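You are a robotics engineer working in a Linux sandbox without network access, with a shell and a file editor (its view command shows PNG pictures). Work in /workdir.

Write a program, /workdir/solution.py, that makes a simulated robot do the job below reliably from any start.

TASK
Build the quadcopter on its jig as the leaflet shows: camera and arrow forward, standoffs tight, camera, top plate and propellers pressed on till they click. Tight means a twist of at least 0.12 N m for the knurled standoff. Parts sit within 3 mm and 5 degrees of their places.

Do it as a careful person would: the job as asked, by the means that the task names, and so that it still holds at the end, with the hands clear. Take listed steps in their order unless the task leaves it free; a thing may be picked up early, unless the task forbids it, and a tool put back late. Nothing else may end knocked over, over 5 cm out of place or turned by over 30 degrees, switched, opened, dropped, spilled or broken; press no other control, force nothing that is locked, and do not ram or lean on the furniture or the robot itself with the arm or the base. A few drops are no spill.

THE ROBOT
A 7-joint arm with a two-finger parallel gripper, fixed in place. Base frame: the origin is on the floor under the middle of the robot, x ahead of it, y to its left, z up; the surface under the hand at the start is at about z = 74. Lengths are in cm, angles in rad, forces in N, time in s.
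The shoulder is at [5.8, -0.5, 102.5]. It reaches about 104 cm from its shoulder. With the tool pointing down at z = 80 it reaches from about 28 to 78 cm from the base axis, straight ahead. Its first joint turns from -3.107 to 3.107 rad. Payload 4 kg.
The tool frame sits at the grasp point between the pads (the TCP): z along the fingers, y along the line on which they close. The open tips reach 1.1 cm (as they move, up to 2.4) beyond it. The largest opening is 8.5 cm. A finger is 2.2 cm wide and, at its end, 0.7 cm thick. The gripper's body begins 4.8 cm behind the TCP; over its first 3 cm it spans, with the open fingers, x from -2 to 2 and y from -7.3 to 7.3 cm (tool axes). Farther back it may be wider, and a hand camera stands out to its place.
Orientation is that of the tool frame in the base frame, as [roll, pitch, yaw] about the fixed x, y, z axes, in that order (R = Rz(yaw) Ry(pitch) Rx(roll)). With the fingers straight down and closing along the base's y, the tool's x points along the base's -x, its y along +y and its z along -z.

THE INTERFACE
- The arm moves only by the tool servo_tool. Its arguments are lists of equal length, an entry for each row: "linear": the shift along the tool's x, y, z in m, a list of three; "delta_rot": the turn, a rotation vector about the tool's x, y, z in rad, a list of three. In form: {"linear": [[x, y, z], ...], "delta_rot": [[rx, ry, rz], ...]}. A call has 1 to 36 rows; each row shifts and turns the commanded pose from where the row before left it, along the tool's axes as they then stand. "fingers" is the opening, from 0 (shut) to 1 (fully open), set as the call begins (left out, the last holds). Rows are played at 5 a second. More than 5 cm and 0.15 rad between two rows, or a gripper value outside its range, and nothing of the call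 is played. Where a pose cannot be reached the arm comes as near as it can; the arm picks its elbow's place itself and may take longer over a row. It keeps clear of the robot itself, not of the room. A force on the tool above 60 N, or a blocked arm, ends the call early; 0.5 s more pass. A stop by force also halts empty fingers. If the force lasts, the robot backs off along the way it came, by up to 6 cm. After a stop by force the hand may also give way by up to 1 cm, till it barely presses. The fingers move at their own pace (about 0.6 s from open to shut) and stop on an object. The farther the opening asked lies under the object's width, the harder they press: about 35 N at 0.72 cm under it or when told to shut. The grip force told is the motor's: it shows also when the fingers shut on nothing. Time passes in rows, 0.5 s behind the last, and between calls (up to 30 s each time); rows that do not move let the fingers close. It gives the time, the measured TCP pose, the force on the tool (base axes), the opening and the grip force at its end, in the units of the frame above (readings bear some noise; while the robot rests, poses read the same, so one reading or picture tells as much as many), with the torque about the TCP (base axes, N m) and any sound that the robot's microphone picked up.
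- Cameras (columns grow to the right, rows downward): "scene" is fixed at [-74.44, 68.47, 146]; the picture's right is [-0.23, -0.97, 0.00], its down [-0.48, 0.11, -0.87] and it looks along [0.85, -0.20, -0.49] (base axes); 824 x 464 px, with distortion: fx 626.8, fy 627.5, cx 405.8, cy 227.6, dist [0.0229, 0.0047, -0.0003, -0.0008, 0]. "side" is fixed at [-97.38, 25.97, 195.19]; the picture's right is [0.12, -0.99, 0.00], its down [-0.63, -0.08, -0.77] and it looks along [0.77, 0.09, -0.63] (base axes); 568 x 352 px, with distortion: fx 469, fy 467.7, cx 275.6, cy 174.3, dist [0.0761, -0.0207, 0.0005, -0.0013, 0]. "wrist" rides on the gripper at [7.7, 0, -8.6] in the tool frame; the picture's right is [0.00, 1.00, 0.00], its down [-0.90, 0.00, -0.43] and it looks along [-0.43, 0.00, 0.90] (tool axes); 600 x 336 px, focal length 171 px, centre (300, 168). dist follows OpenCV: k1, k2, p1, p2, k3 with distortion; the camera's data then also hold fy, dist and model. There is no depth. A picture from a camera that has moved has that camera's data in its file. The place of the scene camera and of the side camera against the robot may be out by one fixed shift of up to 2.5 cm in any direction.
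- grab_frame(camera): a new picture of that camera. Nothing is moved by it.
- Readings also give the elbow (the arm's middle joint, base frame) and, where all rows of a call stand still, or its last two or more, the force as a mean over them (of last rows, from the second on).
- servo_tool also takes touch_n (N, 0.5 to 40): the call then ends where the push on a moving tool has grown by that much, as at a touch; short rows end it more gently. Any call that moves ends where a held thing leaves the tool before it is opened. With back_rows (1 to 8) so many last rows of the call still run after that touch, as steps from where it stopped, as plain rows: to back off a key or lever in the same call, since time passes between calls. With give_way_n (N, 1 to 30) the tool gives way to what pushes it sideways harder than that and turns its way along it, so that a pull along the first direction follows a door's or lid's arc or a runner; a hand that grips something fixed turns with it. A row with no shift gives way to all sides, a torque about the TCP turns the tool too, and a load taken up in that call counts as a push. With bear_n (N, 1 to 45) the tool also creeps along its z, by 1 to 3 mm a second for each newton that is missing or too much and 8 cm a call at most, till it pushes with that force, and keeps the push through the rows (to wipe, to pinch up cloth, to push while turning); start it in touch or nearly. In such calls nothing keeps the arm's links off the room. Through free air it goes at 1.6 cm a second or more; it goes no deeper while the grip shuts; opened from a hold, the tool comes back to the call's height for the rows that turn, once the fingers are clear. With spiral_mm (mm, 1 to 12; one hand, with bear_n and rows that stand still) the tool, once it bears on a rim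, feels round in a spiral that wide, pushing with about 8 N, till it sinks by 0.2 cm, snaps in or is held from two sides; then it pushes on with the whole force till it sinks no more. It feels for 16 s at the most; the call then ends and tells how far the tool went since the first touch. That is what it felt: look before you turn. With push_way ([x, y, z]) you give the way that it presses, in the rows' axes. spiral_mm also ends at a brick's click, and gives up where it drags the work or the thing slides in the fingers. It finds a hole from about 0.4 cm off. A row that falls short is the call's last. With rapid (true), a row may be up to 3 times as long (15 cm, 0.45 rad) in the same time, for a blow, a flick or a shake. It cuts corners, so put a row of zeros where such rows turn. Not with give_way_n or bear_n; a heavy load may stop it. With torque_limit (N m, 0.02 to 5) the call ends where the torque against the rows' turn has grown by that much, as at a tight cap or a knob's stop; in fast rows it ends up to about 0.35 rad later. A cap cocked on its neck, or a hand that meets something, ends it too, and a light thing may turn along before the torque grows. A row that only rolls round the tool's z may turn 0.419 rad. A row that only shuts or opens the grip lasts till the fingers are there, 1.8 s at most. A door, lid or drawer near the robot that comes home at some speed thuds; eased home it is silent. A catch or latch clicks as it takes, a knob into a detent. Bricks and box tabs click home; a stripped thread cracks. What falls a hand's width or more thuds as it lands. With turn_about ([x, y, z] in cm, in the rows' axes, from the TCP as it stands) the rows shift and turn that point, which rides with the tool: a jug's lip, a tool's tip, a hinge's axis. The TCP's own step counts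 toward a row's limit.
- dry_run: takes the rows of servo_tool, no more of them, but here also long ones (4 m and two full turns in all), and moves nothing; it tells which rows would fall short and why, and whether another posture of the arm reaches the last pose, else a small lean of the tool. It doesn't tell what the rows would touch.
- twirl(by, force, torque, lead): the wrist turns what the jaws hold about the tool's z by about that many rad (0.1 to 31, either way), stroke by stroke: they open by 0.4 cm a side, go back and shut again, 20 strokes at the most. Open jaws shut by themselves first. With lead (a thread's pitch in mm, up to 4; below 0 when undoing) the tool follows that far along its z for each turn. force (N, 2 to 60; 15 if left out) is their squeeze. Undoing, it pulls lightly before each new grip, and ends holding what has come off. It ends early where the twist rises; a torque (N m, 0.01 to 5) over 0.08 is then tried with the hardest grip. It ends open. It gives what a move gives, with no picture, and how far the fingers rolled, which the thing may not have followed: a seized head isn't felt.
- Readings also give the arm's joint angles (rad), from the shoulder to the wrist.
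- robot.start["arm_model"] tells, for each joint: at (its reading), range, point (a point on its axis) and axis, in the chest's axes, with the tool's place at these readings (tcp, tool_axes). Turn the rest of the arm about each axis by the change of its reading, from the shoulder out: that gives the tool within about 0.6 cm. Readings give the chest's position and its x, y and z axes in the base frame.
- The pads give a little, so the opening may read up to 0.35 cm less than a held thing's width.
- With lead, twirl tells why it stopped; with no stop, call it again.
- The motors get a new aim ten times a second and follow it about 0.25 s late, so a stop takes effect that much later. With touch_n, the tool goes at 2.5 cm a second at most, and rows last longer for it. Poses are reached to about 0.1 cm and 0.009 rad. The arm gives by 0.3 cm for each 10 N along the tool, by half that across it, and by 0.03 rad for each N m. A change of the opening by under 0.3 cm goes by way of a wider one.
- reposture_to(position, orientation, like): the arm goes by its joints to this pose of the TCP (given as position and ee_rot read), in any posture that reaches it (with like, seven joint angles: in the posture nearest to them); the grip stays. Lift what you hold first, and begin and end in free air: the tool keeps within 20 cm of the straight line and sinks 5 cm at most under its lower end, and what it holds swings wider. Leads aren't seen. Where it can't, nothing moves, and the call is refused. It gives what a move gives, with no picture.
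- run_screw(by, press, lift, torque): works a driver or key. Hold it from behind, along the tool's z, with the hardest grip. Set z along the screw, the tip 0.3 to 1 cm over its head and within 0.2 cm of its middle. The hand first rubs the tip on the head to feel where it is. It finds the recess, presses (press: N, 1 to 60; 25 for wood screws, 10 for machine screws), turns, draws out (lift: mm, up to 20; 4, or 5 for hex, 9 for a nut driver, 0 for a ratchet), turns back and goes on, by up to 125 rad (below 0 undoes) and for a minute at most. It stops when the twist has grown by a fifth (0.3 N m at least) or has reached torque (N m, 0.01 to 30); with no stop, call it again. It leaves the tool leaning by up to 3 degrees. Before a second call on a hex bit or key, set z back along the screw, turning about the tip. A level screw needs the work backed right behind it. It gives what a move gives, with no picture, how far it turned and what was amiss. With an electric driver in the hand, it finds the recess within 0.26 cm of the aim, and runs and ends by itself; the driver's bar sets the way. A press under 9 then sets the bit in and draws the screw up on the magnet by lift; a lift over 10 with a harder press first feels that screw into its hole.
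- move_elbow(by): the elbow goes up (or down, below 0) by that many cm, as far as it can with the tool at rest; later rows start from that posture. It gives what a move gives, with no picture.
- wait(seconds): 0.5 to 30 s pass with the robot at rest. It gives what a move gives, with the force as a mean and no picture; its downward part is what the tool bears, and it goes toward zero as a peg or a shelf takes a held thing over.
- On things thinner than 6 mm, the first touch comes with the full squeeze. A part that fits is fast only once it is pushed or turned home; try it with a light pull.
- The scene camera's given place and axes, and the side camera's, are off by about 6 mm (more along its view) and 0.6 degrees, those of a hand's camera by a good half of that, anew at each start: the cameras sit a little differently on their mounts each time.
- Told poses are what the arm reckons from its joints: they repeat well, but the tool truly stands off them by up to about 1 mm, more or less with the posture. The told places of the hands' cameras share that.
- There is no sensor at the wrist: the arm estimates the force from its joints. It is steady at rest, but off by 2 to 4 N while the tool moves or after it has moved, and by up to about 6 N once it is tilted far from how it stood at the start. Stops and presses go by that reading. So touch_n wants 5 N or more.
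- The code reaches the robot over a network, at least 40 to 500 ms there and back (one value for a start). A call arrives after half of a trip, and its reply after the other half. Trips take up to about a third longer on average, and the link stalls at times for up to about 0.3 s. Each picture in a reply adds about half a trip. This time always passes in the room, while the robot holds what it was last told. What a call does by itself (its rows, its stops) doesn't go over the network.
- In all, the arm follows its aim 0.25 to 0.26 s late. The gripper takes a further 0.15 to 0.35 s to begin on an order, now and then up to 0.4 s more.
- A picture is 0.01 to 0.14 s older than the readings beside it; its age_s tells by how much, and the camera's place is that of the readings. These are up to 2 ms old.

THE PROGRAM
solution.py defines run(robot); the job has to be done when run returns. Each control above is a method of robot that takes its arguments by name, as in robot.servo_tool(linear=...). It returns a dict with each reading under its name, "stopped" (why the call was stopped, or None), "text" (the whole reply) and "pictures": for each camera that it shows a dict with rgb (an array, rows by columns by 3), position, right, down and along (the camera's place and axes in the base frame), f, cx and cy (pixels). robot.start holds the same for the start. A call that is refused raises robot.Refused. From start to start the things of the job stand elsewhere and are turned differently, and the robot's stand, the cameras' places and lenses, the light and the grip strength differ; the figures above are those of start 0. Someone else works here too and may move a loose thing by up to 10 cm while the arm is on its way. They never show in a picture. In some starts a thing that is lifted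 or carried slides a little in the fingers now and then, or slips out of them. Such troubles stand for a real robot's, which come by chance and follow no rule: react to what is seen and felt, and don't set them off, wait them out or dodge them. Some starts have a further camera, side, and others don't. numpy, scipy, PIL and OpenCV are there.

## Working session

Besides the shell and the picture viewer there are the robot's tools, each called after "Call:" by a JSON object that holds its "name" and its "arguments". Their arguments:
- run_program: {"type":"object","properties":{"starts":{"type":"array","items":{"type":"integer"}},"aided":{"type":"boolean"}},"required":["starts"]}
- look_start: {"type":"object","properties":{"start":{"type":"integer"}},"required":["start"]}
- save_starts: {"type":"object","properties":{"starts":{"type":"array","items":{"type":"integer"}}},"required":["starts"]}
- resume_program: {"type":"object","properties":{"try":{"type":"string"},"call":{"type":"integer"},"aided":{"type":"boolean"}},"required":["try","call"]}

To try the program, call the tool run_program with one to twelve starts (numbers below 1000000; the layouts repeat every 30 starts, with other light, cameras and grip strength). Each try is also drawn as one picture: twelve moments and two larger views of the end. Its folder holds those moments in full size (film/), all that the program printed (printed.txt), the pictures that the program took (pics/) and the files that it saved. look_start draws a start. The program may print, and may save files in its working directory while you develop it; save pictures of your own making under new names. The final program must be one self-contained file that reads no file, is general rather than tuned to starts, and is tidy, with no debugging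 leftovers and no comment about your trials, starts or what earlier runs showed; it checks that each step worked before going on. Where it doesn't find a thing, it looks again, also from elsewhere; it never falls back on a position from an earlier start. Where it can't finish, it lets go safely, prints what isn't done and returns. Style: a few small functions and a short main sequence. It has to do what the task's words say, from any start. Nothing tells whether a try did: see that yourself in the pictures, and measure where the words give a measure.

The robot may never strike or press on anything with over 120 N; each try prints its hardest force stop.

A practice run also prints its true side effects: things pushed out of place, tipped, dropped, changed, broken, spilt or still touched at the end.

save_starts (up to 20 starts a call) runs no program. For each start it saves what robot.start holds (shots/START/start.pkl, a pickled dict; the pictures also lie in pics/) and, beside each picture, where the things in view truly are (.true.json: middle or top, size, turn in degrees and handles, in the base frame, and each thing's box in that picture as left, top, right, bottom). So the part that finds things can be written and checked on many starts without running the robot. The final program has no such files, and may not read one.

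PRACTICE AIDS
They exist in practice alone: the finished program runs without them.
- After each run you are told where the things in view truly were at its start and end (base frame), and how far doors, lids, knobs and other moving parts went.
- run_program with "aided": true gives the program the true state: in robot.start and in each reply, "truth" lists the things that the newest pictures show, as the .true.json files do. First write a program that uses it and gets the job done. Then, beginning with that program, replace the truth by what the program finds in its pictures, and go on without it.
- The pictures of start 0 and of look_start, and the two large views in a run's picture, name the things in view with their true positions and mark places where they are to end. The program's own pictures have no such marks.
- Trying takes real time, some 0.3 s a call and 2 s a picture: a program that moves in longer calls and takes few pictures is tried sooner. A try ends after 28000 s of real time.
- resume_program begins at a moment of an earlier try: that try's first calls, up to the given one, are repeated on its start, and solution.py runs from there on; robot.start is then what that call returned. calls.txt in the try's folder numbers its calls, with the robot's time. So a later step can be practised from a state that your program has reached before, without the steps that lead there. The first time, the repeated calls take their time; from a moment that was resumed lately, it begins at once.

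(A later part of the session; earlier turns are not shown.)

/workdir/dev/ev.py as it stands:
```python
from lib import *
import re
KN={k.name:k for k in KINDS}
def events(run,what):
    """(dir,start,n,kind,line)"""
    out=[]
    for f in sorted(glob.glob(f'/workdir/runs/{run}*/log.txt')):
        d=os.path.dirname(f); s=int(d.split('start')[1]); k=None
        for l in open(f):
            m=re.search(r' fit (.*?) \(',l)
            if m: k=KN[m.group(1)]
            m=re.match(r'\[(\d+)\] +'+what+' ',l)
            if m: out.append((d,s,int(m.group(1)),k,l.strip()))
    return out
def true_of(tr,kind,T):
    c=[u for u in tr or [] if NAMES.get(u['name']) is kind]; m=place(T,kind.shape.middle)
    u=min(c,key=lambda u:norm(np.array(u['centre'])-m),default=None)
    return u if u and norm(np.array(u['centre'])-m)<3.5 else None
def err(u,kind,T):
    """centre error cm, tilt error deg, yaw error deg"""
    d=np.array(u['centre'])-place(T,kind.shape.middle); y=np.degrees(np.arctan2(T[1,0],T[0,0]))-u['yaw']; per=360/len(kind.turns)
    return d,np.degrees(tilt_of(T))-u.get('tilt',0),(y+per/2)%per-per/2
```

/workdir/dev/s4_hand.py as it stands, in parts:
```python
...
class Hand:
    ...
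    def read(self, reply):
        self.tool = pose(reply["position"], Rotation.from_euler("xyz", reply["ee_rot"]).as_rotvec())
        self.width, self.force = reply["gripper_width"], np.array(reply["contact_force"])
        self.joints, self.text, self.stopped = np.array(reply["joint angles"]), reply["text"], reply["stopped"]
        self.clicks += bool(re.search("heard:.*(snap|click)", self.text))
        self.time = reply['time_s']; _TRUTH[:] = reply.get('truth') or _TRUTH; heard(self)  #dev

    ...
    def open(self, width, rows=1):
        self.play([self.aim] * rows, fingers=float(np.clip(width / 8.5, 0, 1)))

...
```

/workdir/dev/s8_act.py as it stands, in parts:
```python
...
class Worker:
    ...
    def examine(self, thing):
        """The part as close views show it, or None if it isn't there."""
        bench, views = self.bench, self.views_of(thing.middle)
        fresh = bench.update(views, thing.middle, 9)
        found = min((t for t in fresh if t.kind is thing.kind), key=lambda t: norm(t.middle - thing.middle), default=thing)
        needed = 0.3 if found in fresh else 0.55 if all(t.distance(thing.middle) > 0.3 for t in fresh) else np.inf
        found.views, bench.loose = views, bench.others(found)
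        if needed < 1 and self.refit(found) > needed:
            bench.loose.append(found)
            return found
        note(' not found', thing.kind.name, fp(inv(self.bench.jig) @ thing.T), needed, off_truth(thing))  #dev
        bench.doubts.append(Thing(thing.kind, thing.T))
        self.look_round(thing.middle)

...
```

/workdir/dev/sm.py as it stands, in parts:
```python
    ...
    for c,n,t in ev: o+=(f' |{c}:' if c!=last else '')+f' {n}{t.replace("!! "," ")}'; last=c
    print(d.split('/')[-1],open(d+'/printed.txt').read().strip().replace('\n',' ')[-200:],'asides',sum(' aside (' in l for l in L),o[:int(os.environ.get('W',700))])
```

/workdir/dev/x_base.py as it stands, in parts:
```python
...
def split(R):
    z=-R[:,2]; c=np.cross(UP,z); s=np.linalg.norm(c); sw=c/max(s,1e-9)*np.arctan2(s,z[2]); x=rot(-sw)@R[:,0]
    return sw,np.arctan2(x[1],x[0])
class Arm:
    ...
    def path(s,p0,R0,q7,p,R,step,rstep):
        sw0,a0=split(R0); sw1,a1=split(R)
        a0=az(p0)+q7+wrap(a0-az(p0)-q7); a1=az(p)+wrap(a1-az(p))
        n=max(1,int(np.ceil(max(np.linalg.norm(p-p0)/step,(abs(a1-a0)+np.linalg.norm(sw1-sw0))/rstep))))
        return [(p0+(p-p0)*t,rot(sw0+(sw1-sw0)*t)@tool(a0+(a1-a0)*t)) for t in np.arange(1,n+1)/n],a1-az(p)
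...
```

Call:
{"name": "run_program", "arguments": {"starts": [18,20,21,22,23,25,27,28,29,1,3,5], "aided": true}}

```text
start 18: the program ran to its end; ended at 2408 s after 1164 calls; force stops 0; side effects: none; picture: runs/021_start18/film.png
truly, at the start (base frame, cm): studded bottom plate middle [61.0, 22.8, 76.8], turned -98.0 degrees; red motor arm middle [22.8, 45.1, 77.1], turned 135.0 degrees; blue motor arm middle [37.8, 41.5, 76.0], turned -140.0 degrees; red motor arm middle [21.7, 60.5, 77.2], turned -50.0 degrees; blue motor arm middle [15.4, 39.7, 76.0], turned 153.0 degrees; clamp plate middle [66.7, 4.0, 76.9], turned 84.0 degrees; blue speed controller board middle [54.3, 14.9, 75.6], turned -43.0 degrees; green flight controller board middle [60.1, 8.1, 75.7], turned -43.0 degrees; knurled standoff middle [25.6, 35.0, 75.6], turned -168.0 degrees; knurled standoff middle [7.3, 56.6, 75.6], turned 42.0 degrees; knurled standoff middle [31.7, 75.1, 75.6], turned 130.0 degrees; knurled standoff middle [18.1, 73.6, 75.6], turned 102.0 degrees; orange nose camera middle [87.1, 2.9, 75.1], turned -99.0 degrees; antenna top plate middle [67.9, 1.2, 74.9], turned -43.0 degrees; red propeller middle [49.9, 28.6, 75.4], turned 39.0 degrees; blue propeller middle [46.3, 14.7, 74.9], turned 40.0 degrees
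truly, at the end (base frame, cm): studded bottom plate middle [47.2, 33.1, 79.0], turned -135.0 degrees; red motor arm middle [55.7, 33.2, 78.4], turned 1.0 degrees; blue motor arm middle [47.3, 24.7, 78.4], turned -89.0 degrees; red motor arm middle [38.7, 33.0, 78.4], turned -179.0 degrees; blue motor arm middle [47.2, 41.6, 78.4], turned 90.0 degrees; clamp plate middle [46.3, 32.2, 78.4], turned -45.0 degrees; blue speed controller board middle [47.6, 33.4, 78.0], turned -45.0 degrees; green flight controller board middle [47.3, 33.1, 78.8], turned -45.0 degrees; knurled standoff middle [47.2, 28.6, 79.1], turned -129.0 degrees; knurled standoff middle [42.7, 33.2, 79.1], turned -123.0 degrees; knurled standoff middle [47.3, 37.6, 79.1], turned 54.0 degrees; knurled standoff middle [51.7, 33.1, 79.1], turned -115.0 degrees; orange nose camera middle [42.9, 28.8, 78.7], turned -45.0 degrees; antenna top plate middle [49.9, 27.7, 78.7], turned -111.0 degrees; red propeller middle [63.5, 15.5, 74.8], turned 132.0 degrees; blue propeller middle [46.3, 14.7, 74.9], turned 40.0 degrees
Not fitted: top plate, blue propeller, red propeller, blue propeller, red propeller
built 13 t 2408 cpu 143

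start 20: the program ran to its end; ended at 2647 s after 1295 calls; force stops 0; side effects: none; picture: runs/021_start20/film.png
truly, at the start (base frame, cm): studded bottom plate middle [64.7, 29.3, 77.0], turned -152.0 degrees; red motor arm middle [11.0, 63.3, 75.6], turned 60.0 degrees; blue motor arm middle [37.2, 52.0, 77.0], turned -4.0 degrees; red motor arm middle [56.8, 42.6, 76.2], turned 177.0 degrees; blue motor arm middle [30.9, 73.7, 75.6], turned 134.0 degrees; clamp plate middle [78.2, 6.8, 75.1], turned -19.0 degrees; blue speed controller board middle [58.1, 18.3, 75.6], turned -49.0 degrees; green flight controller board middle [69.7, 14.8, 74.4], turned -67.0 degrees; knurled standoff middle [19.8, 39.5, 76.1], turned 19.0 degrees; knurled standoff middle [22.9, 71.3, 75.6], turned 2.0 degrees; knurled standoff middle [23.5, 45.0, 75.6], turned 1.0 degrees; knurled standoff middle [47.2, 45.7, 76.2], turned 99.0 degrees; orange nose camera middle [67.4, 0.7, 75.1], turned 19.0 degrees; antenna top plate middle [89.2, 33.9, 74.9], turned -86.0 degrees; red propeller middle [42.6, 37.1, 75.4], turned 26.0 degrees; blue propeller middle [40.8, 25.8, 74.8], turned -40.0 degrees
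truly, at the end (base frame, cm): studded bottom plate middle [50.8, 36.6, 79.0], turned -135.0 degrees; red motor arm middle [59.2, 36.7, 78.4], turned 0.0 degrees; blue motor arm middle [50.7, 28.2, 78.4], turned -90.0 degrees; red motor arm middle [42.3, 36.7, 78.4], turned 179.0 degrees; blue motor arm middle [50.7, 45.1, 78.4], turned 91.0 degrees; clamp plate middle [49.9, 35.8, 78.4], turned -45.0 degrees; blue speed controller board middle [51.1, 37.0, 78.0], turned 135.0 degrees; green flight controller board middle [50.8, 36.6, 78.8], turned -45.0 degrees; knurled standoff middle [50.8, 41.1, 79.1], turned -18.0 degrees; knurled standoff middle [46.3, 36.7, 79.1], turned -73.0 degrees; knurled standoff middle [55.3, 36.6, 79.1], turned 123.0 degrees; knurled standoff middle [50.8, 32.1, 79.1], turned -143.0 degrees; orange nose camera middle [46.4, 32.3, 78.7], turned -45.0 degrees; antenna top plate middle [50.8, 36.6, 81.7], turned -45.0 degrees; red propeller middle [36.8, 36.8, 80.0], turned 180.0 degrees; blue propeller middle [50.7, 22.7, 80.0], turned -90.0 degrees
built 18 t 2647 cpu 129

start 21: the program ran to its end; ended at 1836 s after 851 calls; force stops 0; side effects: quad standoff3 on the floor; picture: runs/021_start21/film.png
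truly, at the start (base frame, cm): studded bottom plate middle [62.1, 23.6, 77.4], turned -176.0 degrees; red motor arm middle [39.3, 60.2, 76.8], turned 86.0 degrees; blue motor arm middle [59.4, 38.5, 76.2], turned -134.0 degrees; red motor arm middle [31.1, 33.1, 75.9], turned 130.0 degrees; blue motor arm middle [47.7, 43.8, 76.2], turned -24.0 degrees; clamp plate middle [76.1, 4.1, 76.6], turned 89.0 degrees; blue speed controller board middle [58.1, 18.0, 75.7], turned -45.0 degrees; green flight controller board middle [69.3, 14.4, 74.4], turned -56.0 degrees; knurled standoff middle [34.5, 70.0, 75.6], turned -69.0 degrees; knurled standoff middle [24.5, 73.8, 75.6], turned -130.0 degrees; knurled standoff middle [30.8, 44.8, 75.6], turned 101.0 degrees; knurled standoff middle [35.6, 45.3, 75.6], turned -49.0 degrees; orange nose camera middle [60.0, 7.5, 75.1], turned -114.0 degrees; antenna top plate middle [75.0, 2.3, 74.9], turned -40.0 degrees; red propeller middle [12.1, 49.1, 74.8], turned 52.0 degrees; blue propeller middle [41.1, 22.2, 75.3], turned 50.0 degrees
truly, at the end (base frame, cm): studded bottom plate middle [50.8, 36.6, 79.0], turned -135.0 degrees; red motor arm middle [42.4, 36.5, 78.4], turned -178.0 degrees; blue motor arm middle [50.9, 28.2, 78.4], turned -89.0 degrees; red motor arm middle [59.3, 36.8, 78.4], turned 2.0 degrees; blue motor arm middle [50.7, 45.1, 78.4], turned 91.0 degrees; clamp plate middle [50.0, 35.7, 78.4], turned -45.0 degrees; blue speed controller board middle [58.1, 17.9, 75.6], turned -45.0 degrees; green flight controller board middle [69.3, 14.4, 74.4], turned -56.0 degrees; knurled standoff middle [55.3, 36.6, 79.1], turned 3.0 degrees; knurled standoff middle [50.8, 41.1, 79.1], turned 111.0 degrees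; knurled standoff middle [50.8, 32.1, 79.1], turned 55.0 degrees; knurled standoff middle [19.8, 80.2, 0.7], turned 84.0 degrees; orange nose camera middle [60.0, 7.5, 75.1], turned -114.0 degrees; antenna top plate middle [75.0, 2.3, 74.9], turned -40.0 degrees; red propeller middle [12.1, 49.1, 74.8], turned 52.0 degrees; blue propeller middle [41.1, 22.2, 75.3], turned 50.0 degrees
Not fitted: standoff, camera, speed controller, flight controller, top plate, blue propeller, red propeller, blue propeller, red propeller
built 9 t 1835 cpu 93

start 22: the program ran to its end; ended at 701 s after 417 calls; force stops 0; side effects: none; picture: runs/021_start22/film.png
truly, at the start (base frame, cm): studded bottom plate middle [39.3, 52.4, 77.0], turned -137.0 degrees; red motor arm middle [37.2, 36.2, 76.2], turned -47.0 degrees; blue motor arm middle [25.3, 42.9, 76.2], turned -119.0 degrees; red motor arm middle [2.2, 67.7, 76.1], turned 153.0 degrees; blue motor arm middle [14.5, 76.6, 76.4], turned 138.0 degrees; clamp plate middle [62.1, 1.1, 75.1], turned 37.0 degrees; blue speed controller board middle [43.9, 25.0, 75.6], turned -45.0 degrees; green flight controller board middle [49.0, 31.5, 74.4], turned -68.0 degrees; knurled standoff middle [24.9, 52.9, 75.6], turned 120.0 degrees; knurled standoff middle [-5.4, 66.3, 75.6], turned -139.0 degrees; knurled standoff middle [28.6, 77.9, 75.6], turned -111.0 degrees; knurled standoff middle [15.5, 60.4, 76.1], turned -121.0 degrees; orange nose camera middle [77.7, 21.4, 75.1], turned 67.0 degrees; antenna top plate middle [60.6, 14.7, 74.9], turned -83.0 degrees; red propeller middle [-3.1, 58.0, 74.8], turned -40.0 degrees; blue propeller middle [27.7, 29.6, 75.0], turned 65.0 degrees
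truly, at the end (base frame, cm): studded bottom plate middle [36.6, 43.7, 78.9], turned -136.0 degrees; red motor arm middle [45.1, 43.7, 78.4], turned 0.0 degrees; blue motor arm middle [36.6, 35.2, 78.4], turned -90.0 degrees; red motor arm middle [2.2, 67.7, 76.1], turned 153.0 degrees; blue motor arm middle [22.8, 70.1, 75.3], turned 120.0 degrees; clamp plate middle [62.1, 1.1, 75.1], turned 37.0 degrees; blue speed controller board middle [43.9, 25.0, 75.6], turned -45.0 degrees; green flight controller board middle [49.0, 31.5, 74.4], turned -68.0 degrees; knurled standoff middle [24.9, 52.9, 75.6], turned 120.0 degrees; knurled standoff middle [-5.4, 66.3, 75.6], turned -139.0 degrees; knurled standoff middle [28.6, 77.9, 75.6], turned -111.0 degrees; knurled standoff middle [15.5, 60.4, 76.1], turned -121.0 degrees; orange nose camera middle [77.7, 21.4, 75.1], turned 67.0 degrees; antenna top plate middle [60.6, 14.7, 74.9], turned -83.0 degrees; red propeller middle [-3.1, 58.0, 74.8], turned -40.0 degrees; blue propeller middle [28.0, 29.3, 75.0], turned 68.0 degrees
Not fitted: blue arm, red arm, clamp plate, standoff, standoff, standoff, standoff, camera, speed controller, flight controller, top plate, blue propeller, red propeller, blue propeller, red propeller
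built 3 t 701 cpu 99

start 23: the program ran to its end; ended at 647 s after 439 calls; force stops 0; side effects: none; picture: runs/021_start23/film.png
truly, at the start (base frame, cm): studded bottom plate middle [57.8, 8.4, 76.7], turned -126.0 degrees; red motor arm middle [28.5, 48.3, 76.8], turned -91.0 degrees; blue motor arm middle [34.3, 65.4, 77.1], turned 138.0 degrees; red motor arm middle [30.7, 60.1, 77.1], turned 135.0 degrees; blue motor arm middle [43.8, 64.9, 76.9], turned -37.0 degrees; clamp plate middle [86.6, 26.6, 75.4], turned -7.0 degrees; blue speed controller board middle [58.1, 25.0, 75.6], turned -45.0 degrees; green flight controller board middle [67.9, 25.7, 74.4], turned -64.0 degrees; knurled standoff middle [34.5, 82.5, 75.6], turned -101.0 degrees; knurled standoff middle [14.2, 50.8, 75.6], turned -14.0 degrees; knurled standoff middle [57.1, 50.2, 76.2], turned -147.0 degrees; knurled standoff middle [50.7, 47.9, 76.2], turned 72.0 degrees; orange nose camera middle [72.2, 13.0, 75.1], turned -6.0 degrees; antenna top plate middle [71.0, 1.1, 74.9], turned -18.0 degrees; red propeller middle [43.0, 40.1, 75.4], turned 120.0 degrees; blue propeller middle [53.3, 36.8, 75.4], turned 52.0 degrees
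truly, at the end (base frame, cm): studded bottom plate middle [50.7, 43.7, 78.9], turned -135.0 degrees; red motor arm middle [59.2, 43.8, 78.4], turned 0.0 degrees; blue motor arm middle [45.6, 53.1, 74.9], turned 116.0 degrees; red motor arm middle [30.7, 60.1, 77.1], turned 135.0 degrees; blue motor arm middle [50.8, 35.2, 78.4], turned -90.0 degrees; clamp plate middle [86.6, 26.6, 75.4], turned -7.0 degrees; blue speed controller board middle [58.1, 25.0, 75.6], turned -45.0 degrees; green flight controller board middle [67.9, 25.7, 74.4], turned -64.0 degrees; knurled standoff middle [34.5, 82.5, 75.6], turned -101.0 degrees; knurled standoff middle [14.2, 50.8, 75.6], turned -14.0 degrees; knurled standoff middle [62.0, 31.0, 75.6], turned 158.0 degrees; knurled standoff middle [33.8, 49.3, 75.6], turned 153.0 degrees; orange nose camera middle [72.2, 13.0, 75.1], turned -6.0 degrees; antenna top plate middle [71.0, 1.1, 74.9], turned -18.0 degrees; red propeller middle [41.4, 52.9, 74.9], turned 31.0 degrees; blue propeller middle [11.9, 58.7, 74.8], turned 143.0 degrees
Not fitted: blue arm, red arm, clamp plate, standoff, standoff, standoff, standoff, camera, speed controller, flight controller, top plate, blue propeller, red propeller, blue propeller, red propeller
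built 3 t 647 cpu 125

start 25: the program ran to its end; ended at 1892 s after 911 calls; force stops 0; side effects: none; picture: runs/021_start25/film.png
truly, at the start (base frame, cm): studded bottom plate middle [57.4, -3.7, 76.4], turned -45.0 degrees; red motor arm middle [13.0, 45.0, 75.8], turned -49.0 degrees; blue motor arm middle [45.1, 46.2, 76.2], turned -22.0 degrees; red motor arm middle [27.0, 72.1, 76.1], turned -54.0 degrees; blue motor arm middle [34.2, 38.2, 76.2], turned 91.0 degrees; clamp plate middle [70.5, 23.6, 76.5], turned 16.0 degrees; blue speed controller board middle [46.8, 20.8, 75.6], turned -53.0 degrees; green flight controller board middle [58.0, 17.6, 74.4], turned -59.0 degrees; knurled standoff middle [-0.3, 51.0, 75.6], turned 15.0 degrees; knurled standoff middle [28.3, 78.4, 75.6], turned -128.0 degrees; knurled standoff middle [20.5, 44.3, 75.6], turned 35.0 degrees; knurled standoff middle [15.9, 80.3, 75.6], turned 15.0 degrees; orange nose camera middle [60.9, 39.4, 75.1], turned 25.0 degrees; antenna top plate middle [63.9, 8.8, 74.9], turned 162.0 degrees; red propeller middle [5.0, 75.0, 74.8], turned 33.0 degrees; blue propeller middle [44.5, 30.3, 75.4], turned 83.0 degrees
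truly, at the end (base frame, cm): studded bottom plate middle [40.7, 40.8, 79.6], turned -47.0 degrees; red motor arm middle [49.2, 40.7, 79.1], turned 0.0 degrees; blue motor arm middle [40.8, 49.3, 79.1], turned 89.0 degrees; red motor arm middle [32.2, 40.9, 79.1], turned -180.0 degrees; blue motor arm middle [40.5, 32.3, 79.1], turned -91.0 degrees; clamp plate middle [39.8, 39.9, 79.1], turned -47.0 degrees; blue speed controller board middle [46.8, 20.8, 75.6], turned -53.0 degrees; green flight controller board middle [58.0, 17.6, 74.4], turned -59.0 degrees; knurled standoff middle [45.2, 40.6, 79.8], turned -98.0 degrees; knurled standoff middle [38.1, 38.6, 79.0], turned -131.0 degrees; knurled standoff middle [40.5, 36.3, 79.8], turned 66.0 degrees; knurled standoff middle [40.8, 45.3, 79.8], turned -94.0 degrees; orange nose camera middle [60.9, 39.4, 75.1], turned 25.0 degrees; antenna top plate middle [63.9, 8.8, 74.9], turned 162.0 degrees; red propeller middle [5.0, 75.0, 74.8], turned 33.0 degrees; blue propeller middle [-2.4, 60.2, 74.8], turned 133.0 degrees
Not fitted: standoff, camera, speed controller, flight controller, top plate, blue propeller, red propeller, blue propeller, red propeller
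built 9 t 1892 cpu 203

start 27: the program ran to its end; ended at 1927 s after 800 calls; force stops 0; side effects: none; picture: runs/021_start27/film.png
truly, at the start (base frame, cm): studded bottom plate middle [64.0, 1.1, 76.6], turned -80.0 degrees; red motor arm middle [25.8, 80.8, 76.7], turned 97.0 degrees; blue motor arm middle [19.7, 69.3, 77.0], turned -63.0 degrees; red motor arm middle [37.6, 62.5, 76.1], turned 50.0 degrees; blue motor arm middle [47.8, 46.2, 76.2], turned -77.0 degrees; clamp plate middle [73.0, 32.9, 75.4], turned -141.0 degrees; blue speed controller board middle [47.5, 28.5, 75.6], turned -45.0 degrees; green flight controller board middle [52.4, 33.8, 74.4], turned -19.0 degrees; knurled standoff middle [3.7, 54.5, 75.6], turned 127.0 degrees; knurled standoff middle [-1.5, 65.3, 75.6], turned -62.0 degrees; knurled standoff middle [-0.1, 60.1, 75.6], turned 145.0 degrees; knurled standoff middle [8.8, 83.5, 75.6], turned 144.0 degrees; orange nose camera middle [53.2, 5.6, 75.1], turned 137.0 degrees; antenna top plate middle [60.1, 10.1, 74.9], turned -49.0 degrees; red propeller middle [29.5, 46.6, 75.4], turned -133.0 degrees; blue propeller middle [18.9, 35.3, 74.8], turned 140.0 degrees
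truly, at the end (base frame, cm): studded bottom plate middle [40.2, 47.2, 79.0], turned -135.0 degrees; red motor arm middle [31.7, 47.3, 78.4], turned -180.0 degrees; blue motor arm middle [40.2, 38.8, 78.4], turned -89.0 degrees; red motor arm middle [48.7, 47.3, 78.4], turned 0.0 degrees; blue motor arm middle [40.2, 55.8, 78.4], turned 90.0 degrees; clamp plate middle [39.3, 46.4, 78.4], turned -45.0 degrees; blue speed controller board middle [40.5, 47.5, 78.0], turned -45.0 degrees; green flight controller board middle [40.2, 47.3, 78.8], turned 135.0 degrees; knurled standoff middle [40.2, 42.7, 79.1], turned 23.0 degrees; knurled standoff middle [40.2, 51.7, 79.1], turned 69.0 degrees; knurled standoff middle [44.7, 47.2, 79.1], turned -111.0 degrees; knurled standoff middle [35.7, 47.3, 79.1], turned 91.0 degrees; orange nose camera middle [35.9, 42.9, 78.6], turned -45.0 degrees; antenna top plate middle [40.2, 47.2, 81.7], turned -45.0 degrees; red propeller middle [54.2, 47.3, 80.0], turned 180.0 degrees; blue propeller middle [40.3, 33.2, 80.0], turned 89.0 degrees
built 18 t 1926 cpu 79

start 28: the program ran to its end; ended at 2044 s after 899 calls; force stops 0; side effects: none; picture: runs/021_start28/film.png
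truly, at the start (base frame, cm): studded bottom plate middle [64.2, 17.5, 76.7], turned 141.0 degrees; red motor arm middle [6.4, 51.6, 75.6], turned 125.0 degrees; blue motor arm middle [32.5, 59.5, 76.8], turned 86.0 degrees; red motor arm middle [27.2, 49.5, 77.1], turned 135.0 degrees; blue motor arm middle [51.2, 45.4, 76.2], turned 117.0 degrees; clamp plate middle [65.2, -0.7, 76.8], turned -143.0 degrees; blue speed controller board middle [54.5, 14.4, 75.6], turned -45.0 degrees; green flight controller board middle [58.1, 10.1, 75.4], turned -51.0 degrees; knurled standoff middle [40.5, 76.6, 75.6], turned -173.0 degrees; knurled standoff middle [35.2, 70.6, 75.6], turned -16.0 degrees; knurled standoff middle [18.2, 50.9, 75.6], turned 29.0 degrees; knurled standoff middle [24.3, 80.2, 75.6], turned 24.0 degrees; orange nose camera middle [48.7, -0.5, 75.1], turned 7.0 degrees; antenna top plate middle [66.1, -2.1, 74.9], turned -57.0 degrees; red propeller middle [17.0, 36.8, 75.9], turned -45.0 degrees; blue propeller middle [28.5, 37.6, 74.9], turned 170.0 degrees
truly, at the end (base frame, cm): studded bottom plate middle [47.3, 33.1, 79.0], turned -135.0 degrees; red motor arm middle [38.8, 33.0, 78.4], turned -179.0 degrees; blue motor arm middle [47.4, 24.7, 78.4], turned -89.0 degrees; red motor arm middle [55.7, 33.2, 78.4], turned 1.0 degrees; blue motor arm middle [47.2, 41.6, 78.4], turned 91.0 degrees; clamp plate middle [46.4, 32.1, 78.4], turned -45.0 degrees; blue speed controller board middle [54.5, 14.4, 75.6], turned -45.0 degrees; green flight controller board middle [58.1, 10.1, 75.4], turned -51.0 degrees; knurled standoff middle [34.2, 34.7, 75.3], turned -89.0 degrees; knurled standoff middle [51.8, 33.1, 79.1], turned 18.0 degrees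; knurled standoff middle [47.3, 28.6, 79.1], turned 97.0 degrees; knurled standoff middle [47.3, 37.6, 79.1], turned -35.0 degrees; orange nose camera middle [48.7, -0.5, 75.1], turned 7.0 degrees; antenna top plate middle [66.1, -2.1, 74.9], turned -57.0 degrees; red propeller middle [6.2, 50.1, 74.8], turned -63.0 degrees; blue propeller middle [27.8, 37.3, 74.9], turned 164.0 degrees
Not fitted: standoff, camera, speed controller, flight controller, top plate, blue propeller, red propeller, blue propeller, red propeller
built 9 t 2044 cpu 224

start 29: the program ran to its end; ended at 706 s after 462 calls; force stops 0; side effects: none; picture: runs/021_start29/film.png
truly, at the start (base frame, cm): studded bottom plate middle [68.1, 21.4, 78.2], turned -45.0 degrees; red motor arm middle [44.8, 48.2, 76.2], turned -81.0 degrees; blue motor arm middle [14.0, 63.0, 75.6], turned 68.0 degrees; red motor arm middle [27.4, 48.4, 77.1], turned -42.0 degrees; blue motor arm middle [33.7, 69.9, 75.6], turned 143.0 degrees; clamp plate middle [54.2, 0.1, 76.1], turned 66.0 degrees; blue speed controller board middle [54.5, 14.4, 75.6], turned -45.0 degrees; green flight controller board middle [63.8, 11.7, 74.4], turned -47.0 degrees; knurled standoff middle [20.4, 41.7, 75.6], turned -48.0 degrees; knurled standoff middle [23.3, 34.1, 75.6], turned 176.0 degrees; knurled standoff middle [0.3, 51.6, 75.6], turned 75.0 degrees; knurled standoff middle [26.2, 36.6, 75.6], turned 116.0 degrees; orange nose camera middle [37.4, 11.6, 75.1], turned -14.0 degrees; antenna top plate middle [70.5, -5.3, 74.9], turned -70.0 degrees; red propeller middle [36.6, 38.0, 75.4], turned -172.0 degrees; blue propeller middle [50.2, 28.6, 75.4], turned -124.0 degrees
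truly, at the end (base frame, cm): studded bottom plate middle [47.2, 33.1, 78.9], turned -135.0 degrees; red motor arm middle [46.5, 35.7, 76.4], turned 23.0 degrees; blue motor arm middle [14.0, 63.0, 75.6], turned 68.0 degrees; red motor arm middle [27.4, 48.4, 77.1], turned -42.0 degrees; blue motor arm middle [47.2, 24.6, 78.4], turned -90.0 degrees; clamp plate middle [54.2, 0.1, 76.1], turned 66.0 degrees; blue speed controller board middle [54.5, 14.4, 75.6], turned -45.0 degrees; green flight controller board middle [63.9, 11.8, 74.4], turned -47.0 degrees; knurled standoff middle [20.4, 41.7, 75.6], turned -48.0 degrees; knurled standoff middle [23.3, 34.1, 75.6], turned 176.0 degrees; knurled standoff middle [0.3, 51.6, 75.6], turned 75.0 degrees; knurled standoff middle [26.2, 36.6, 75.6], turned 116.0 degrees; orange nose camera middle [37.4, 11.6, 75.1], turned -14.0 degrees; antenna top plate middle [70.5, -5.3, 74.9], turned -70.0 degrees; red propeller middle [26.4, 45.7, 75.7], turned -145.0 degrees; blue propeller middle [64.7, 11.1, 75.6], turned -47.0 degrees
Not fitted: red arm, blue arm, red arm, clamp plate, standoff, standoff, standoff, standoff, camera, speed controller, flight controller, top plate, blue propeller, red propeller, blue propeller, red propeller
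built 2 t 706 cpu 142

start 1: the program ran to its end; ended at 2760 s after 1296 calls; force stops 0; side effects: none; picture: runs/021_start1/film.png
truly, at the start (base frame, cm): studded bottom plate middle [80.3, 12.8, 77.9], turned 131.0 degrees; red motor arm middle [30.3, 44.3, 77.1], turned 163.0 degrees; blue motor arm middle [35.1, 50.3, 77.1], turned 135.0 degrees; red motor arm middle [35.0, 25.2, 75.6], turned 133.0 degrees; blue motor arm middle [48.2, 33.5, 76.2], turned -163.0 degrees; clamp plate middle [68.6, 2.0, 76.6], turned 167.0 degrees; blue speed controller board middle [58.1, 10.8, 75.6], turned -45.0 degrees; green flight controller board middle [64.2, 4.8, 75.9], turned -32.0 degrees; knurled standoff middle [50.5, 48.5, 75.6], turned -80.0 degrees; knurled standoff middle [35.2, 57.1, 76.1], turned 34.0 degrees; knurled standoff middle [21.2, 64.7, 75.6], turned -20.0 degrees; knurled standoff middle [30.4, 72.6, 75.6], turned -42.0 degrees; orange nose camera middle [53.9, 6.9, 75.1], turned 24.0 degrees; antenna top plate middle [70.1, -5.3, 74.9], turned -1.0 degrees; red propeller middle [9.0, 56.2, 74.8], turned -124.0 degrees; blue propeller middle [45.3, 12.0, 74.9], turned -15.0 degrees
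truly, at the end (base frame, cm): studded bottom plate middle [50.8, 29.6, 79.0], turned -135.0 degrees; red motor arm middle [59.3, 29.5, 78.4], turned 0.0 degrees; blue motor arm middle [50.8, 21.0, 78.4], turned -90.0 degrees; red motor arm middle [42.3, 29.5, 78.4], turned -179.0 degrees; blue motor arm middle [50.8, 38.0, 78.4], turned 90.0 degrees; clamp plate middle [49.9, 28.6, 78.4], turned -45.0 degrees; blue speed controller board middle [51.1, 29.8, 78.0], turned -45.0 degrees; green flight controller board middle [50.8, 29.5, 78.8], turned -45.0 degrees; knurled standoff middle [50.8, 25.1, 79.1], turned -11.0 degrees; knurled standoff middle [55.3, 29.5, 79.1], turned -75.0 degrees; knurled standoff middle [50.8, 34.1, 79.1], turned -100.0 degrees; knurled standoff middle [46.3, 29.6, 79.1], turned 170.0 degrees; orange nose camera middle [46.4, 25.2, 78.7], turned -45.0 degrees; antenna top plate middle [50.8, 29.6, 81.7], turned 135.0 degrees; red propeller middle [36.8, 29.4, 80.0], turned 180.0 degrees; blue propeller middle [50.8, 15.5, 80.0], turned 90.0 degrees
built 18 t 2760 cpu 150

start 3: the program ran to its end; ended at 960 s after 608 calls; force stops 0; side effects: none; picture: runs/021_start3/film.png
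truly, at the start (base frame, cm): studded bottom plate middle [68.1, 14.6, 77.6], turned 57.0 degrees; red motor arm middle [56.9, 29.4, 76.2], turned -150.0 degrees; blue motor arm middle [20.8, 71.3, 75.6], turned -75.0 degrees; red motor arm middle [44.1, 32.8, 76.2], turned 87.0 degrees; blue motor arm middle [39.2, 70.5, 75.6], turned 143.0 degrees; clamp plate middle [78.6, 7.9, 75.4], turned -44.0 degrees; blue speed controller board middle [60.9, 13.7, 75.6], turned -41.0 degrees; green flight controller board middle [66.4, 8.4, 75.6], turned -44.0 degrees; knurled standoff middle [23.8, 42.5, 75.6], turned 36.0 degrees; knurled standoff middle [18.3, 47.5, 75.6], turned 38.0 degrees; knurled standoff middle [31.9, 61.2, 75.6], turned 130.0 degrees; knurled standoff middle [46.7, 45.9, 75.6], turned 163.0 degrees; orange nose camera middle [92.1, 12.8, 75.1], turned -66.0 degrees; antenna top plate middle [73.5, -6.0, 74.9], turned -159.0 degrees; red propeller middle [12.0, 56.9, 74.8], turned 57.0 degrees; blue propeller middle [46.7, 14.1, 75.9], turned -45.0 degrees
truly, at the end (base frame, cm): studded bottom plate middle [54.5, 30.4, 79.3], turned 74.0 degrees; red motor arm middle [7.6, 64.2, 75.6], turned 25.0 degrees; blue motor arm middle [54.9, 41.6, 79.1], turned 90.0 degrees; red motor arm middle [67.7, 19.7, 75.6], turned 90.0 degrees; blue motor arm middle [57.5, 22.8, 77.4], turned -83.0 degrees; clamp plate middle [78.6, 7.9, 75.4], turned -44.0 degrees; blue speed controller board middle [60.9, 13.7, 75.6], turned -42.0 degrees; green flight controller board middle [66.4, 8.4, 75.6], turned -44.0 degrees; knurled standoff middle [23.8, 42.5, 75.6], turned 36.0 degrees; knurled standoff middle [18.3, 47.5, 75.6], turned 38.0 degrees; knurled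 standoff middle [31.9, 61.2, 75.6], turned 130.0 degrees; knurled standoff middle [46.7, 45.9, 75.6], turned 163.0 degrees; orange nose camera middle [92.1, 12.8, 75.1], turned -66.0 degrees; antenna top plate middle [73.5, -6.0, 74.9], turned -159.0 degrees; red propeller middle [12.0, 56.9, 74.8], turned 57.0 degrees; blue propeller middle [46.7, 14.1, 75.9], turned -45.0 degrees
Not fitted: blue arm, red arm, clamp plate, standoff, standoff, standoff, standoff, camera, speed controller, flight controller, top plate, blue propeller, red propeller, blue propeller, red propeller
built 3 t 960 cpu 113

start 5: the program ran to its end; ended at 2085 s after 842 calls; force stops 0; side effects: none; picture: runs/021_start5/film.png
truly, at the start (base frame, cm): studded bottom plate middle [78.6, 22.8, 77.4], turned 159.0 degrees; red motor arm middle [28.2, 50.2, 77.1], turned -52.0 degrees; blue motor arm middle [30.1, 60.7, 77.3], turned 147.0 degrees; red motor arm middle [41.5, 47.8, 75.6], turned -134.0 degrees; blue motor arm middle [36.7, 66.6, 77.1], turned -67.0 degrees; clamp plate middle [70.4, 9.6, 75.8], turned -80.0 degrees; blue speed controller board middle [58.7, 17.9, 75.6], turned -47.0 degrees; green flight controller board middle [65.9, 10.4, 74.8], turned -41.0 degrees; knurled standoff middle [19.5, 48.1, 75.6], turned 70.0 degrees; knurled standoff middle [11.3, 60.4, 75.6], turned -47.0 degrees; knurled standoff middle [11.3, 46.9, 75.6], turned 80.0 degrees; knurled standoff middle [46.2, 58.2, 75.6], turned 3.0 degrees; orange nose camera middle [44.0, 24.3, 75.1], turned 142.0 degrees; antenna top plate middle [66.5, 0.2, 74.9], turned -28.0 degrees; red propeller middle [30.1, 38.3, 74.8], turned 147.0 degrees; blue propeller middle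 [40.6, 14.0, 74.8], turned -31.0 degrees
truly, at the end (base frame, cm): studded bottom plate middle [50.8, 36.6, 79.0], turned 134.0 degrees; red motor arm middle [42.3, 36.6, 78.4], turned 180.0 degrees; blue motor arm middle [50.7, 28.1, 78.4], turned -90.0 degrees; red motor arm middle [59.2, 36.5, 78.4], turned 0.0 degrees; blue motor arm middle [50.8, 45.1, 78.4], turned 89.0 degrees; clamp plate middle [49.8, 35.7, 78.4], turned -46.0 degrees; blue speed controller board middle [51.1, 36.9, 78.0], turned -46.0 degrees; green flight controller board middle [50.7, 36.6, 78.8], turned -46.0 degrees; knurled standoff middle [55.3, 36.6, 79.1], turned 48.0 degrees; knurled standoff middle [46.3, 36.7, 79.1], turned -58.0 degrees; knurled standoff middle [50.8, 41.1, 79.1], turned -40.0 degrees; knurled standoff middle [50.7, 32.1, 79.1], turned 110.0 degrees; orange nose camera middle [46.3, 32.3, 78.7], turned -47.0 degrees; antenna top plate middle [50.8, 36.6, 81.7], turned -46.0 degrees; red propeller middle [66.3, 19.8, 74.9], turned -53.0 degrees; blue propeller middle [50.7, 22.6, 80.0], turned 89.0 degrees
Not fitted: red propeller, blue propeller, red propeller
built 15 t 2084 cpu 85
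```

```bash
cd /workdir/dev
cat > drops.py <<'E'
from ev import *
for f in sorted(glob.glob(f'/workdir/runs/{sys.argv[1]}*/log.txt'),key=lambda d:int(d.split('start')[1][:-8])):
    d=os.path.dirname(f); L=open(f).read().split('\n'); print(d.split('/')[-1],open(d+'/printed.txt').read().strip().split('\n')[-1])
    for i,l in enumerate(L):
        m=re.match(r'\[(\d+)\] !! FORCED DROP (.*?) \((\S+) (\S+) (\S+)',l)
        if m:
            k=KN[m[2]]; nxt=[x for x in L[i+1:i+14] if ' fit '+k.name in x or 'not found' in x or '!!' in x and 'slipped' not in x][:1]
            print('  ',m[1],m[2][:14],m[3],m[4],m[5],'->',re.sub(r' fit .*? \(',' (',nxt[0])[:75] if nxt else '?')
E
OMP_NUM_THREADS=1 python3 drops.py 021
```

```text
021_start1 built 18 t 2760 cpu 150
   27 blue arm 12.3 -58.0 5.17 -> [35] !! FORCED DROP blue propeller (0.1 21.7 5.21 y-92 t0) w 0.0
   35 blue propeller 0.1 21.7 5.21 -> [43] !! FORCED DROP bottom plate (-6.4 24.9 6.52 y176 t11) w 0.0
   43 bottom plate -6.4 24.9 6.52 -> [49]  (-7.0 29.5 0.45 y-91 t0) sup 0.81 T(0 0 0 t0)
   58 blue arm -5.4 -4.8 8.61 -> [64]  (-2.4 -12.5 0.63 y33 t0) sup 0.82 T(0 -0 -0 t0)
   133 standoff -7.3 -45.5 5.26 -> [139]  (-4.3 -44.9 3.21 y67 t180) sup 0.94 T(-0 0 -0 t180)
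   141 standoff 7.8 -41.5 8.25 -> [147]  (4.3 -50.6 0.85 y157 t91) sup 0.87 T(-0 0 -1 t90)
   155 standoff 4.4 -39.4 6.29 -> [161]  (4.4 -41.3 0.03 y-112 t0) sup 0.89 T(-0 0 -0 t0)
   163 standoff 3.3 -6.6 8.72 -> [169]  (1.6 -6.8 1.30 y-129 t90) sup 0.82 T(-0 -0 0 t90)
   183 standoff 17.9 -51.0 5.51 -> [189]  (18.2 -51.9 0.79 y-166 t90) sup 0.80 T(0 -0 -1 t90)
   191 standoff 14.1 -49.8 5.81 -> [197]  (12.5 -37.4 0.79 y5 t90) sup 0.87 T(-0 0 -1 t90)
   199 standoff 4.5 -21.1 5.58 -> [205]  (-1.6 -28.6 1.20 y156 t90) sup 0.81 T(0 0 0 t90)
   226 camera 5.6 0.1 8.53 -> [232]  (6.0 0.8 4.78 y-13 t66) sup 0.82 T(1 0 -0 t67)
   264 top plate 4.0 14.1 7.26 -> [270]  (4.3 14.9 0.97 y1 t4) sup 0.64 T(-0 1 1 t5)
   315 red propeller 10.3 -33.0 6.22 -> [321]  (10.4 -37.2 0.02 y-175 t0) sup 0.85 T(1 1 -1 t0)
   323 red propeller 10.2 -21.5 6.51 -> [329]  (12.6 -26.3 0.44 y-120 t11) sup 0.92 T(-0 1 -1 t12)
   331 red propeller 11.4 -18.5 6.38 -> [337]  (11.3 -18.4 0.02 y-170 t0) sup 0.87 T(0 1 -1 t0)
   339 red propeller 10.0 -9.8 8.23 -> [348]  (6.9 -11.8 0.90 y-175 t90) sup 0.65 T(0 1 0 t90)
   356 red propeller 7.8 -29.3 6.27 -> [362]  (4.5 -38.0 0.38 y-172 t25) sup 0.85 T(1 1 -1 t24)
021_start3 built 3 t 960 cpu 113
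   39 bottom plate 1.9 11.4 5.89 -> [45]  (2.3 13.5 0.39 y-1 t5) sup 0.83 T(0 -0 1 t5)
   54 blue arm -4.3 -2.7 8.86 -> [60]  (-2.7 -4.1 4.66 y23 t15) sup 0.82 T(0 0 -0 t15)
   76 blue arm -1.1 -0.1 8.53 -> [82]  (-6.1 4.9 0.60 y-78 t0) sup 0.77 T(0 0 -0 t0)
   123 red arm 7.3 -17.4 9.33 -> [129]  (6.8 -17.0 0.63 y140 t0) sup 0.90 T(-0 -0 -0 t0)
   131 red arm 2.9 2.6 8.63 -> [137]  (2.8 0.3 4.89 y99 t20) sup 0.72 T(-0 1 -1 t20)
021_start5 built 15 t 2084 cpu 85
   123 speed controll 3.4 7.7 8.74 -> [129]  (1.0 9.7 0.60 y37 t0) sup 0.90 T(-0 -0 -0 t0)
   171 red propeller 1.7 -2.9 9.55 -> [177]  (2.9 -7.1 2.47 y-143 t25) sup 0.91 T(0 -0 -1 t25)
   179 red propeller -4.7 2.9 9.73 -> [185]  (-10.8 1.7 2.26 y-81 t180) sup 0.89 T(0 -0 1 t180)
   190 red propeller 12.4 37.6 6.11 -> [199]  (4.1 29.0 1.74 y-43 t180) sup 0.86 T(-0 -1 -0 t178)
021_start18 built 13 t 2408 cpu 143
   27 red propeller 14.3 32.6 5.53 -> ?
   52 red arm 4.1 -2.6 8.54 -> [58]  (3.8 -2.6 5.05 y164 t18) sup 0.79 T(-0 -0 -0 t18)
   101 standoff 0.1 -21.4 6.87 -> [107]  (-3.4 -25.7 3.66 y154 t180) sup 0.72 T(-0 0 -0 t180)
   115 standoff 5.9 -26.4 6.59 -> [121]  (7.5 -33.9 3.23 y125 t180) sup 0.82 T(-0 0 -1 t180)
   123 standoff 4.1 -44.5 8.40 -> [129]  (7.0 -43.2 0.82 y26 t90) sup 0.86 T(-1 -0 -2 t90)
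   137 standoff 8.6 -27.7 6.50 -> [143]  (6.0 -24.6 1.15 y97 t90) sup 0.91 T(-0 -1 -0 t90)
   164 standoff 14.5 -46.1 5.47 -> [170]  (7.8 -39.9 1.20 y13 t97) sup 0.90 T(-0 1 -1 t98)
   191 standoff 8.2 -22.6 7.31 -> [197]  (8.9 -25.6 0.50 y-175 t1) sup 0.77 T(0 1 -0 t0)
   286 top plate 0.6 3.1 8.72 -> [319]  (2.0 4.8 3.67 y-176 t38) sup 0.15 T(4 -2 4 t59)
021_start20 built 18 t 2647 cpu 129
   39 red propeller 9.1 -13.7 5.26 -> ?
   152 speed controll 1.7 3.6 8.59 -> [158]  (4.1 13.2 0.29 y-43 t0) sup 0.71 T(1 -0 0 t172)
   168 speed controll 1.0 11.2 7.99 -> [174]  (0.7 12.7 0.41 y-23 t0) sup 0.71 T(1 -1 -0 t171)
   193 top plate 4.2 -31.9 6.61 -> [199]  (3.6 -29.8 1.27 y65 t9) sup 0.76 T(1 -1 2 t9)
   211 blue propeller 9.9 9.7 8.13 -> [217]  (14.7 0.7 0.03 y95 t0) sup 0.83 T(0 -1 -1 t0)
   378 red propeller 9.3 17.6 8.29 -> [384]  (10.6 23.6 1.50 y-147 t130) sup 0.81 T(0 -1 -0 t135)
021_start21 built 9 t 1835 cpu 93
   63 blue arm 5.5 -12.9 7.63 -> [69]  (7.0 -16.3 2.54 y-133 t11) sup 0.76 T(0 -1 -0 t10)
   111 standoff -10.1 -29.8 5.27 -> [117]  (-13.2 -31.1 1.21 y139 t90) sup 0.86 T(0 -1 0 t90)
   125 standoff 1.2 -8.3 8.62 -> [131]  (1.4 -9.1 0.58 y156 t0) sup 0.95 T(-0 -0 0 t0)
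   140 standoff 16.1 36.3 5.81 -> [146]  (-7.7 -44.9 0.04 y-109 t0) sup 0.89 T(1 -0 0 t0)
   154 standoff 0.4 -9.6 8.66 -> [160]  (2.2 -20.4 0.80 y177 t90) sup 0.79 T(-0 -0 -1 t90)
021_start22 built 3 t 701 cpu 99
   27 blue arm -0.0 0.6 5.19 -> [33]  (2.6 -4.2 1.36 y49 t4) sup 0.78 T(-0 0 -0 t5)
   41 red arm 2.4 46.9 5.18 -> ?
   63 red arm 10.8 23.9 6.67 -> [69]  (13.2 27.8 2.11 y-173 t8) sup 0.74 T(0 -0 -1 t7)
   78 blue arm -4.9 -19.0 8.05 -> [84]  (-5.8 -20.4 2.44 y-105 t149) sup 0.76 T(-0 0 -0 t148)
021_start23 built 3 t 647 cpu 125
   65 red arm 3.4 -15.8 9.45 -> [71]  (2.7 -20.5 2.31 y74 t7) sup 0.73 T(-0 0 -0 t6)
   83 blue arm -0.0 0.1 8.59 -> [89]  (-0.9 -2.8 1.60 y-102 t90) sup 0.12 T(-5 -12 -7 t144)
021_start25 built 9 t 1892 cpu 203
   52 blue arm 6.6 -15.2 8.55 -> [58]  (9.7 -16.9 0.26 y164 t10) sup 0.78 T(-1 -0 -0 t11)
   108 standoff -16.3 -31.8 5.19 -> [114]  (-13.2 -33.9 3.19 y-19 t180) sup 0.89 T(-1 0 0 t180)
   122 standoff 10.9 -19.8 6.64 -> [128]  (20.0 -21.3 1.09 y-81 t89) sup 0.88 T(0 0 1 t90)
   143 standoff -3.8 -42.3 5.23 -> [149]  (-9.4 -45.0 0.01 y32 t0) sup 0.87 T(0 -0 0 t0)
   164 standoff 14.7 46.8 7.56 -> [170]  (10.6 44.1 0.82 y35 t90) sup 0.85 T(0 -0 -1 t90)
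   172 standoff 17.0 38.9 5.37 -> [178]  (16.7 39.4 0.05 y27 t0) sup 0.95 T(1 1 0 t0)
   180 standoff 4.4 0.7 8.61 -> [186]  (5.6 2.3 1.25 y64 t92) sup 0.84 T(1 -1 2 t90)
   188 standoff 9.3 31.5 6.12 -> [194]  (14.1 21.4 1.26 y-130 t98) sup 0.87 T(1 -0 -3 t90)
   202 standoff 2.0 9.6 8.53 -> [208]  (2.0 10.1 0.61 y-144 t0) sup 0.93 T(1 1 0 t0)
021_start27 built 18 t 1926 cpu 79
   52 blue arm -3.1 -29.9 7.64 -> [58]  (-3.3 -35.5 1.48 y71 t0) sup 0.76 T(-0 0 0 t0)
   115 standoff 9.1 -27.0 6.62 -> [121]  (10.3 -29.3 0.56 y41 t0) sup 0.76 T(-0 0 -1 t0)
   163 flight control 0.3 7.3 8.69 -> [169]  (0.8 15.0 -0.00 y8 t0) sup 0.63 T(-0 -0 -0 t180)
021_start28 built 9 t 2044 cpu 224
   70 blue arm 4.5 -28.6 6.45 -> [76]  (2.9 -28.7 2.65 y-72 t97) sup 0.80 T(1 -0 0 t96)
   78 blue arm 5.6 -58.0 6.02 -> [84]  (3.8 -58.3 -0.01 y31 t0) sup 0.85 T(0 -0 -0 t0)
   93 red arm 11.5 -21.2 6.58 -> [99]  (19.3 -25.0 0.56 y-129 t2) sup 0.73 T(1 -1 0 t2)
   117 clamp plate 0.6 2.6 8.80 -> [123]  (0.9 10.5 0.60 y-2 t0) sup 0.75 T(0 -0 -0 t0)
   132 standoff 3.2 3.2 8.70 -> [138]  (3.3 1.9 0.50 y90 t7) sup 0.35 T(-4 -2 30 t0)
   165 standoff -17.9 -38.7 5.29 -> [171]  (-18.4 -28.9 0.79 y28 t90) sup 0.90 T(0 -1 -1 t90)
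   199 standoff 14.1 -57.2 5.85 -> [205]  (20.3 -44.6 0.79 y-18 t90) sup 0.93 T(-0 0 -1 t90)
   207 standoff 5.1 -45.5 5.39 -> [213]  (-6.3 -54.8 0.79 y141 t90) sup 0.91 T(1 0 -1 t90)
   221 standoff 3.2 -3.2 8.76 -> [227]  (0.6 -4.6 1.29 y-79 t90) sup 0.90 T(1 0 0 t90)
   247 standoff 2.4 -16.3 6.08 -> [253]  (9.0 -11.6 1.79 y-143 t109) sup 0.74 T(1 -1 0 t90)
021_start29 built 2 t 706 cpu 142
   53 red propeller 7.4 -25.9 5.89 -> ?
   98 red arm 2.0 -8.8 8.65 -> [104]  (6.3 -5.8 4.26 y158 t166) sup 0.78 T(-1 0 1 t166)
```

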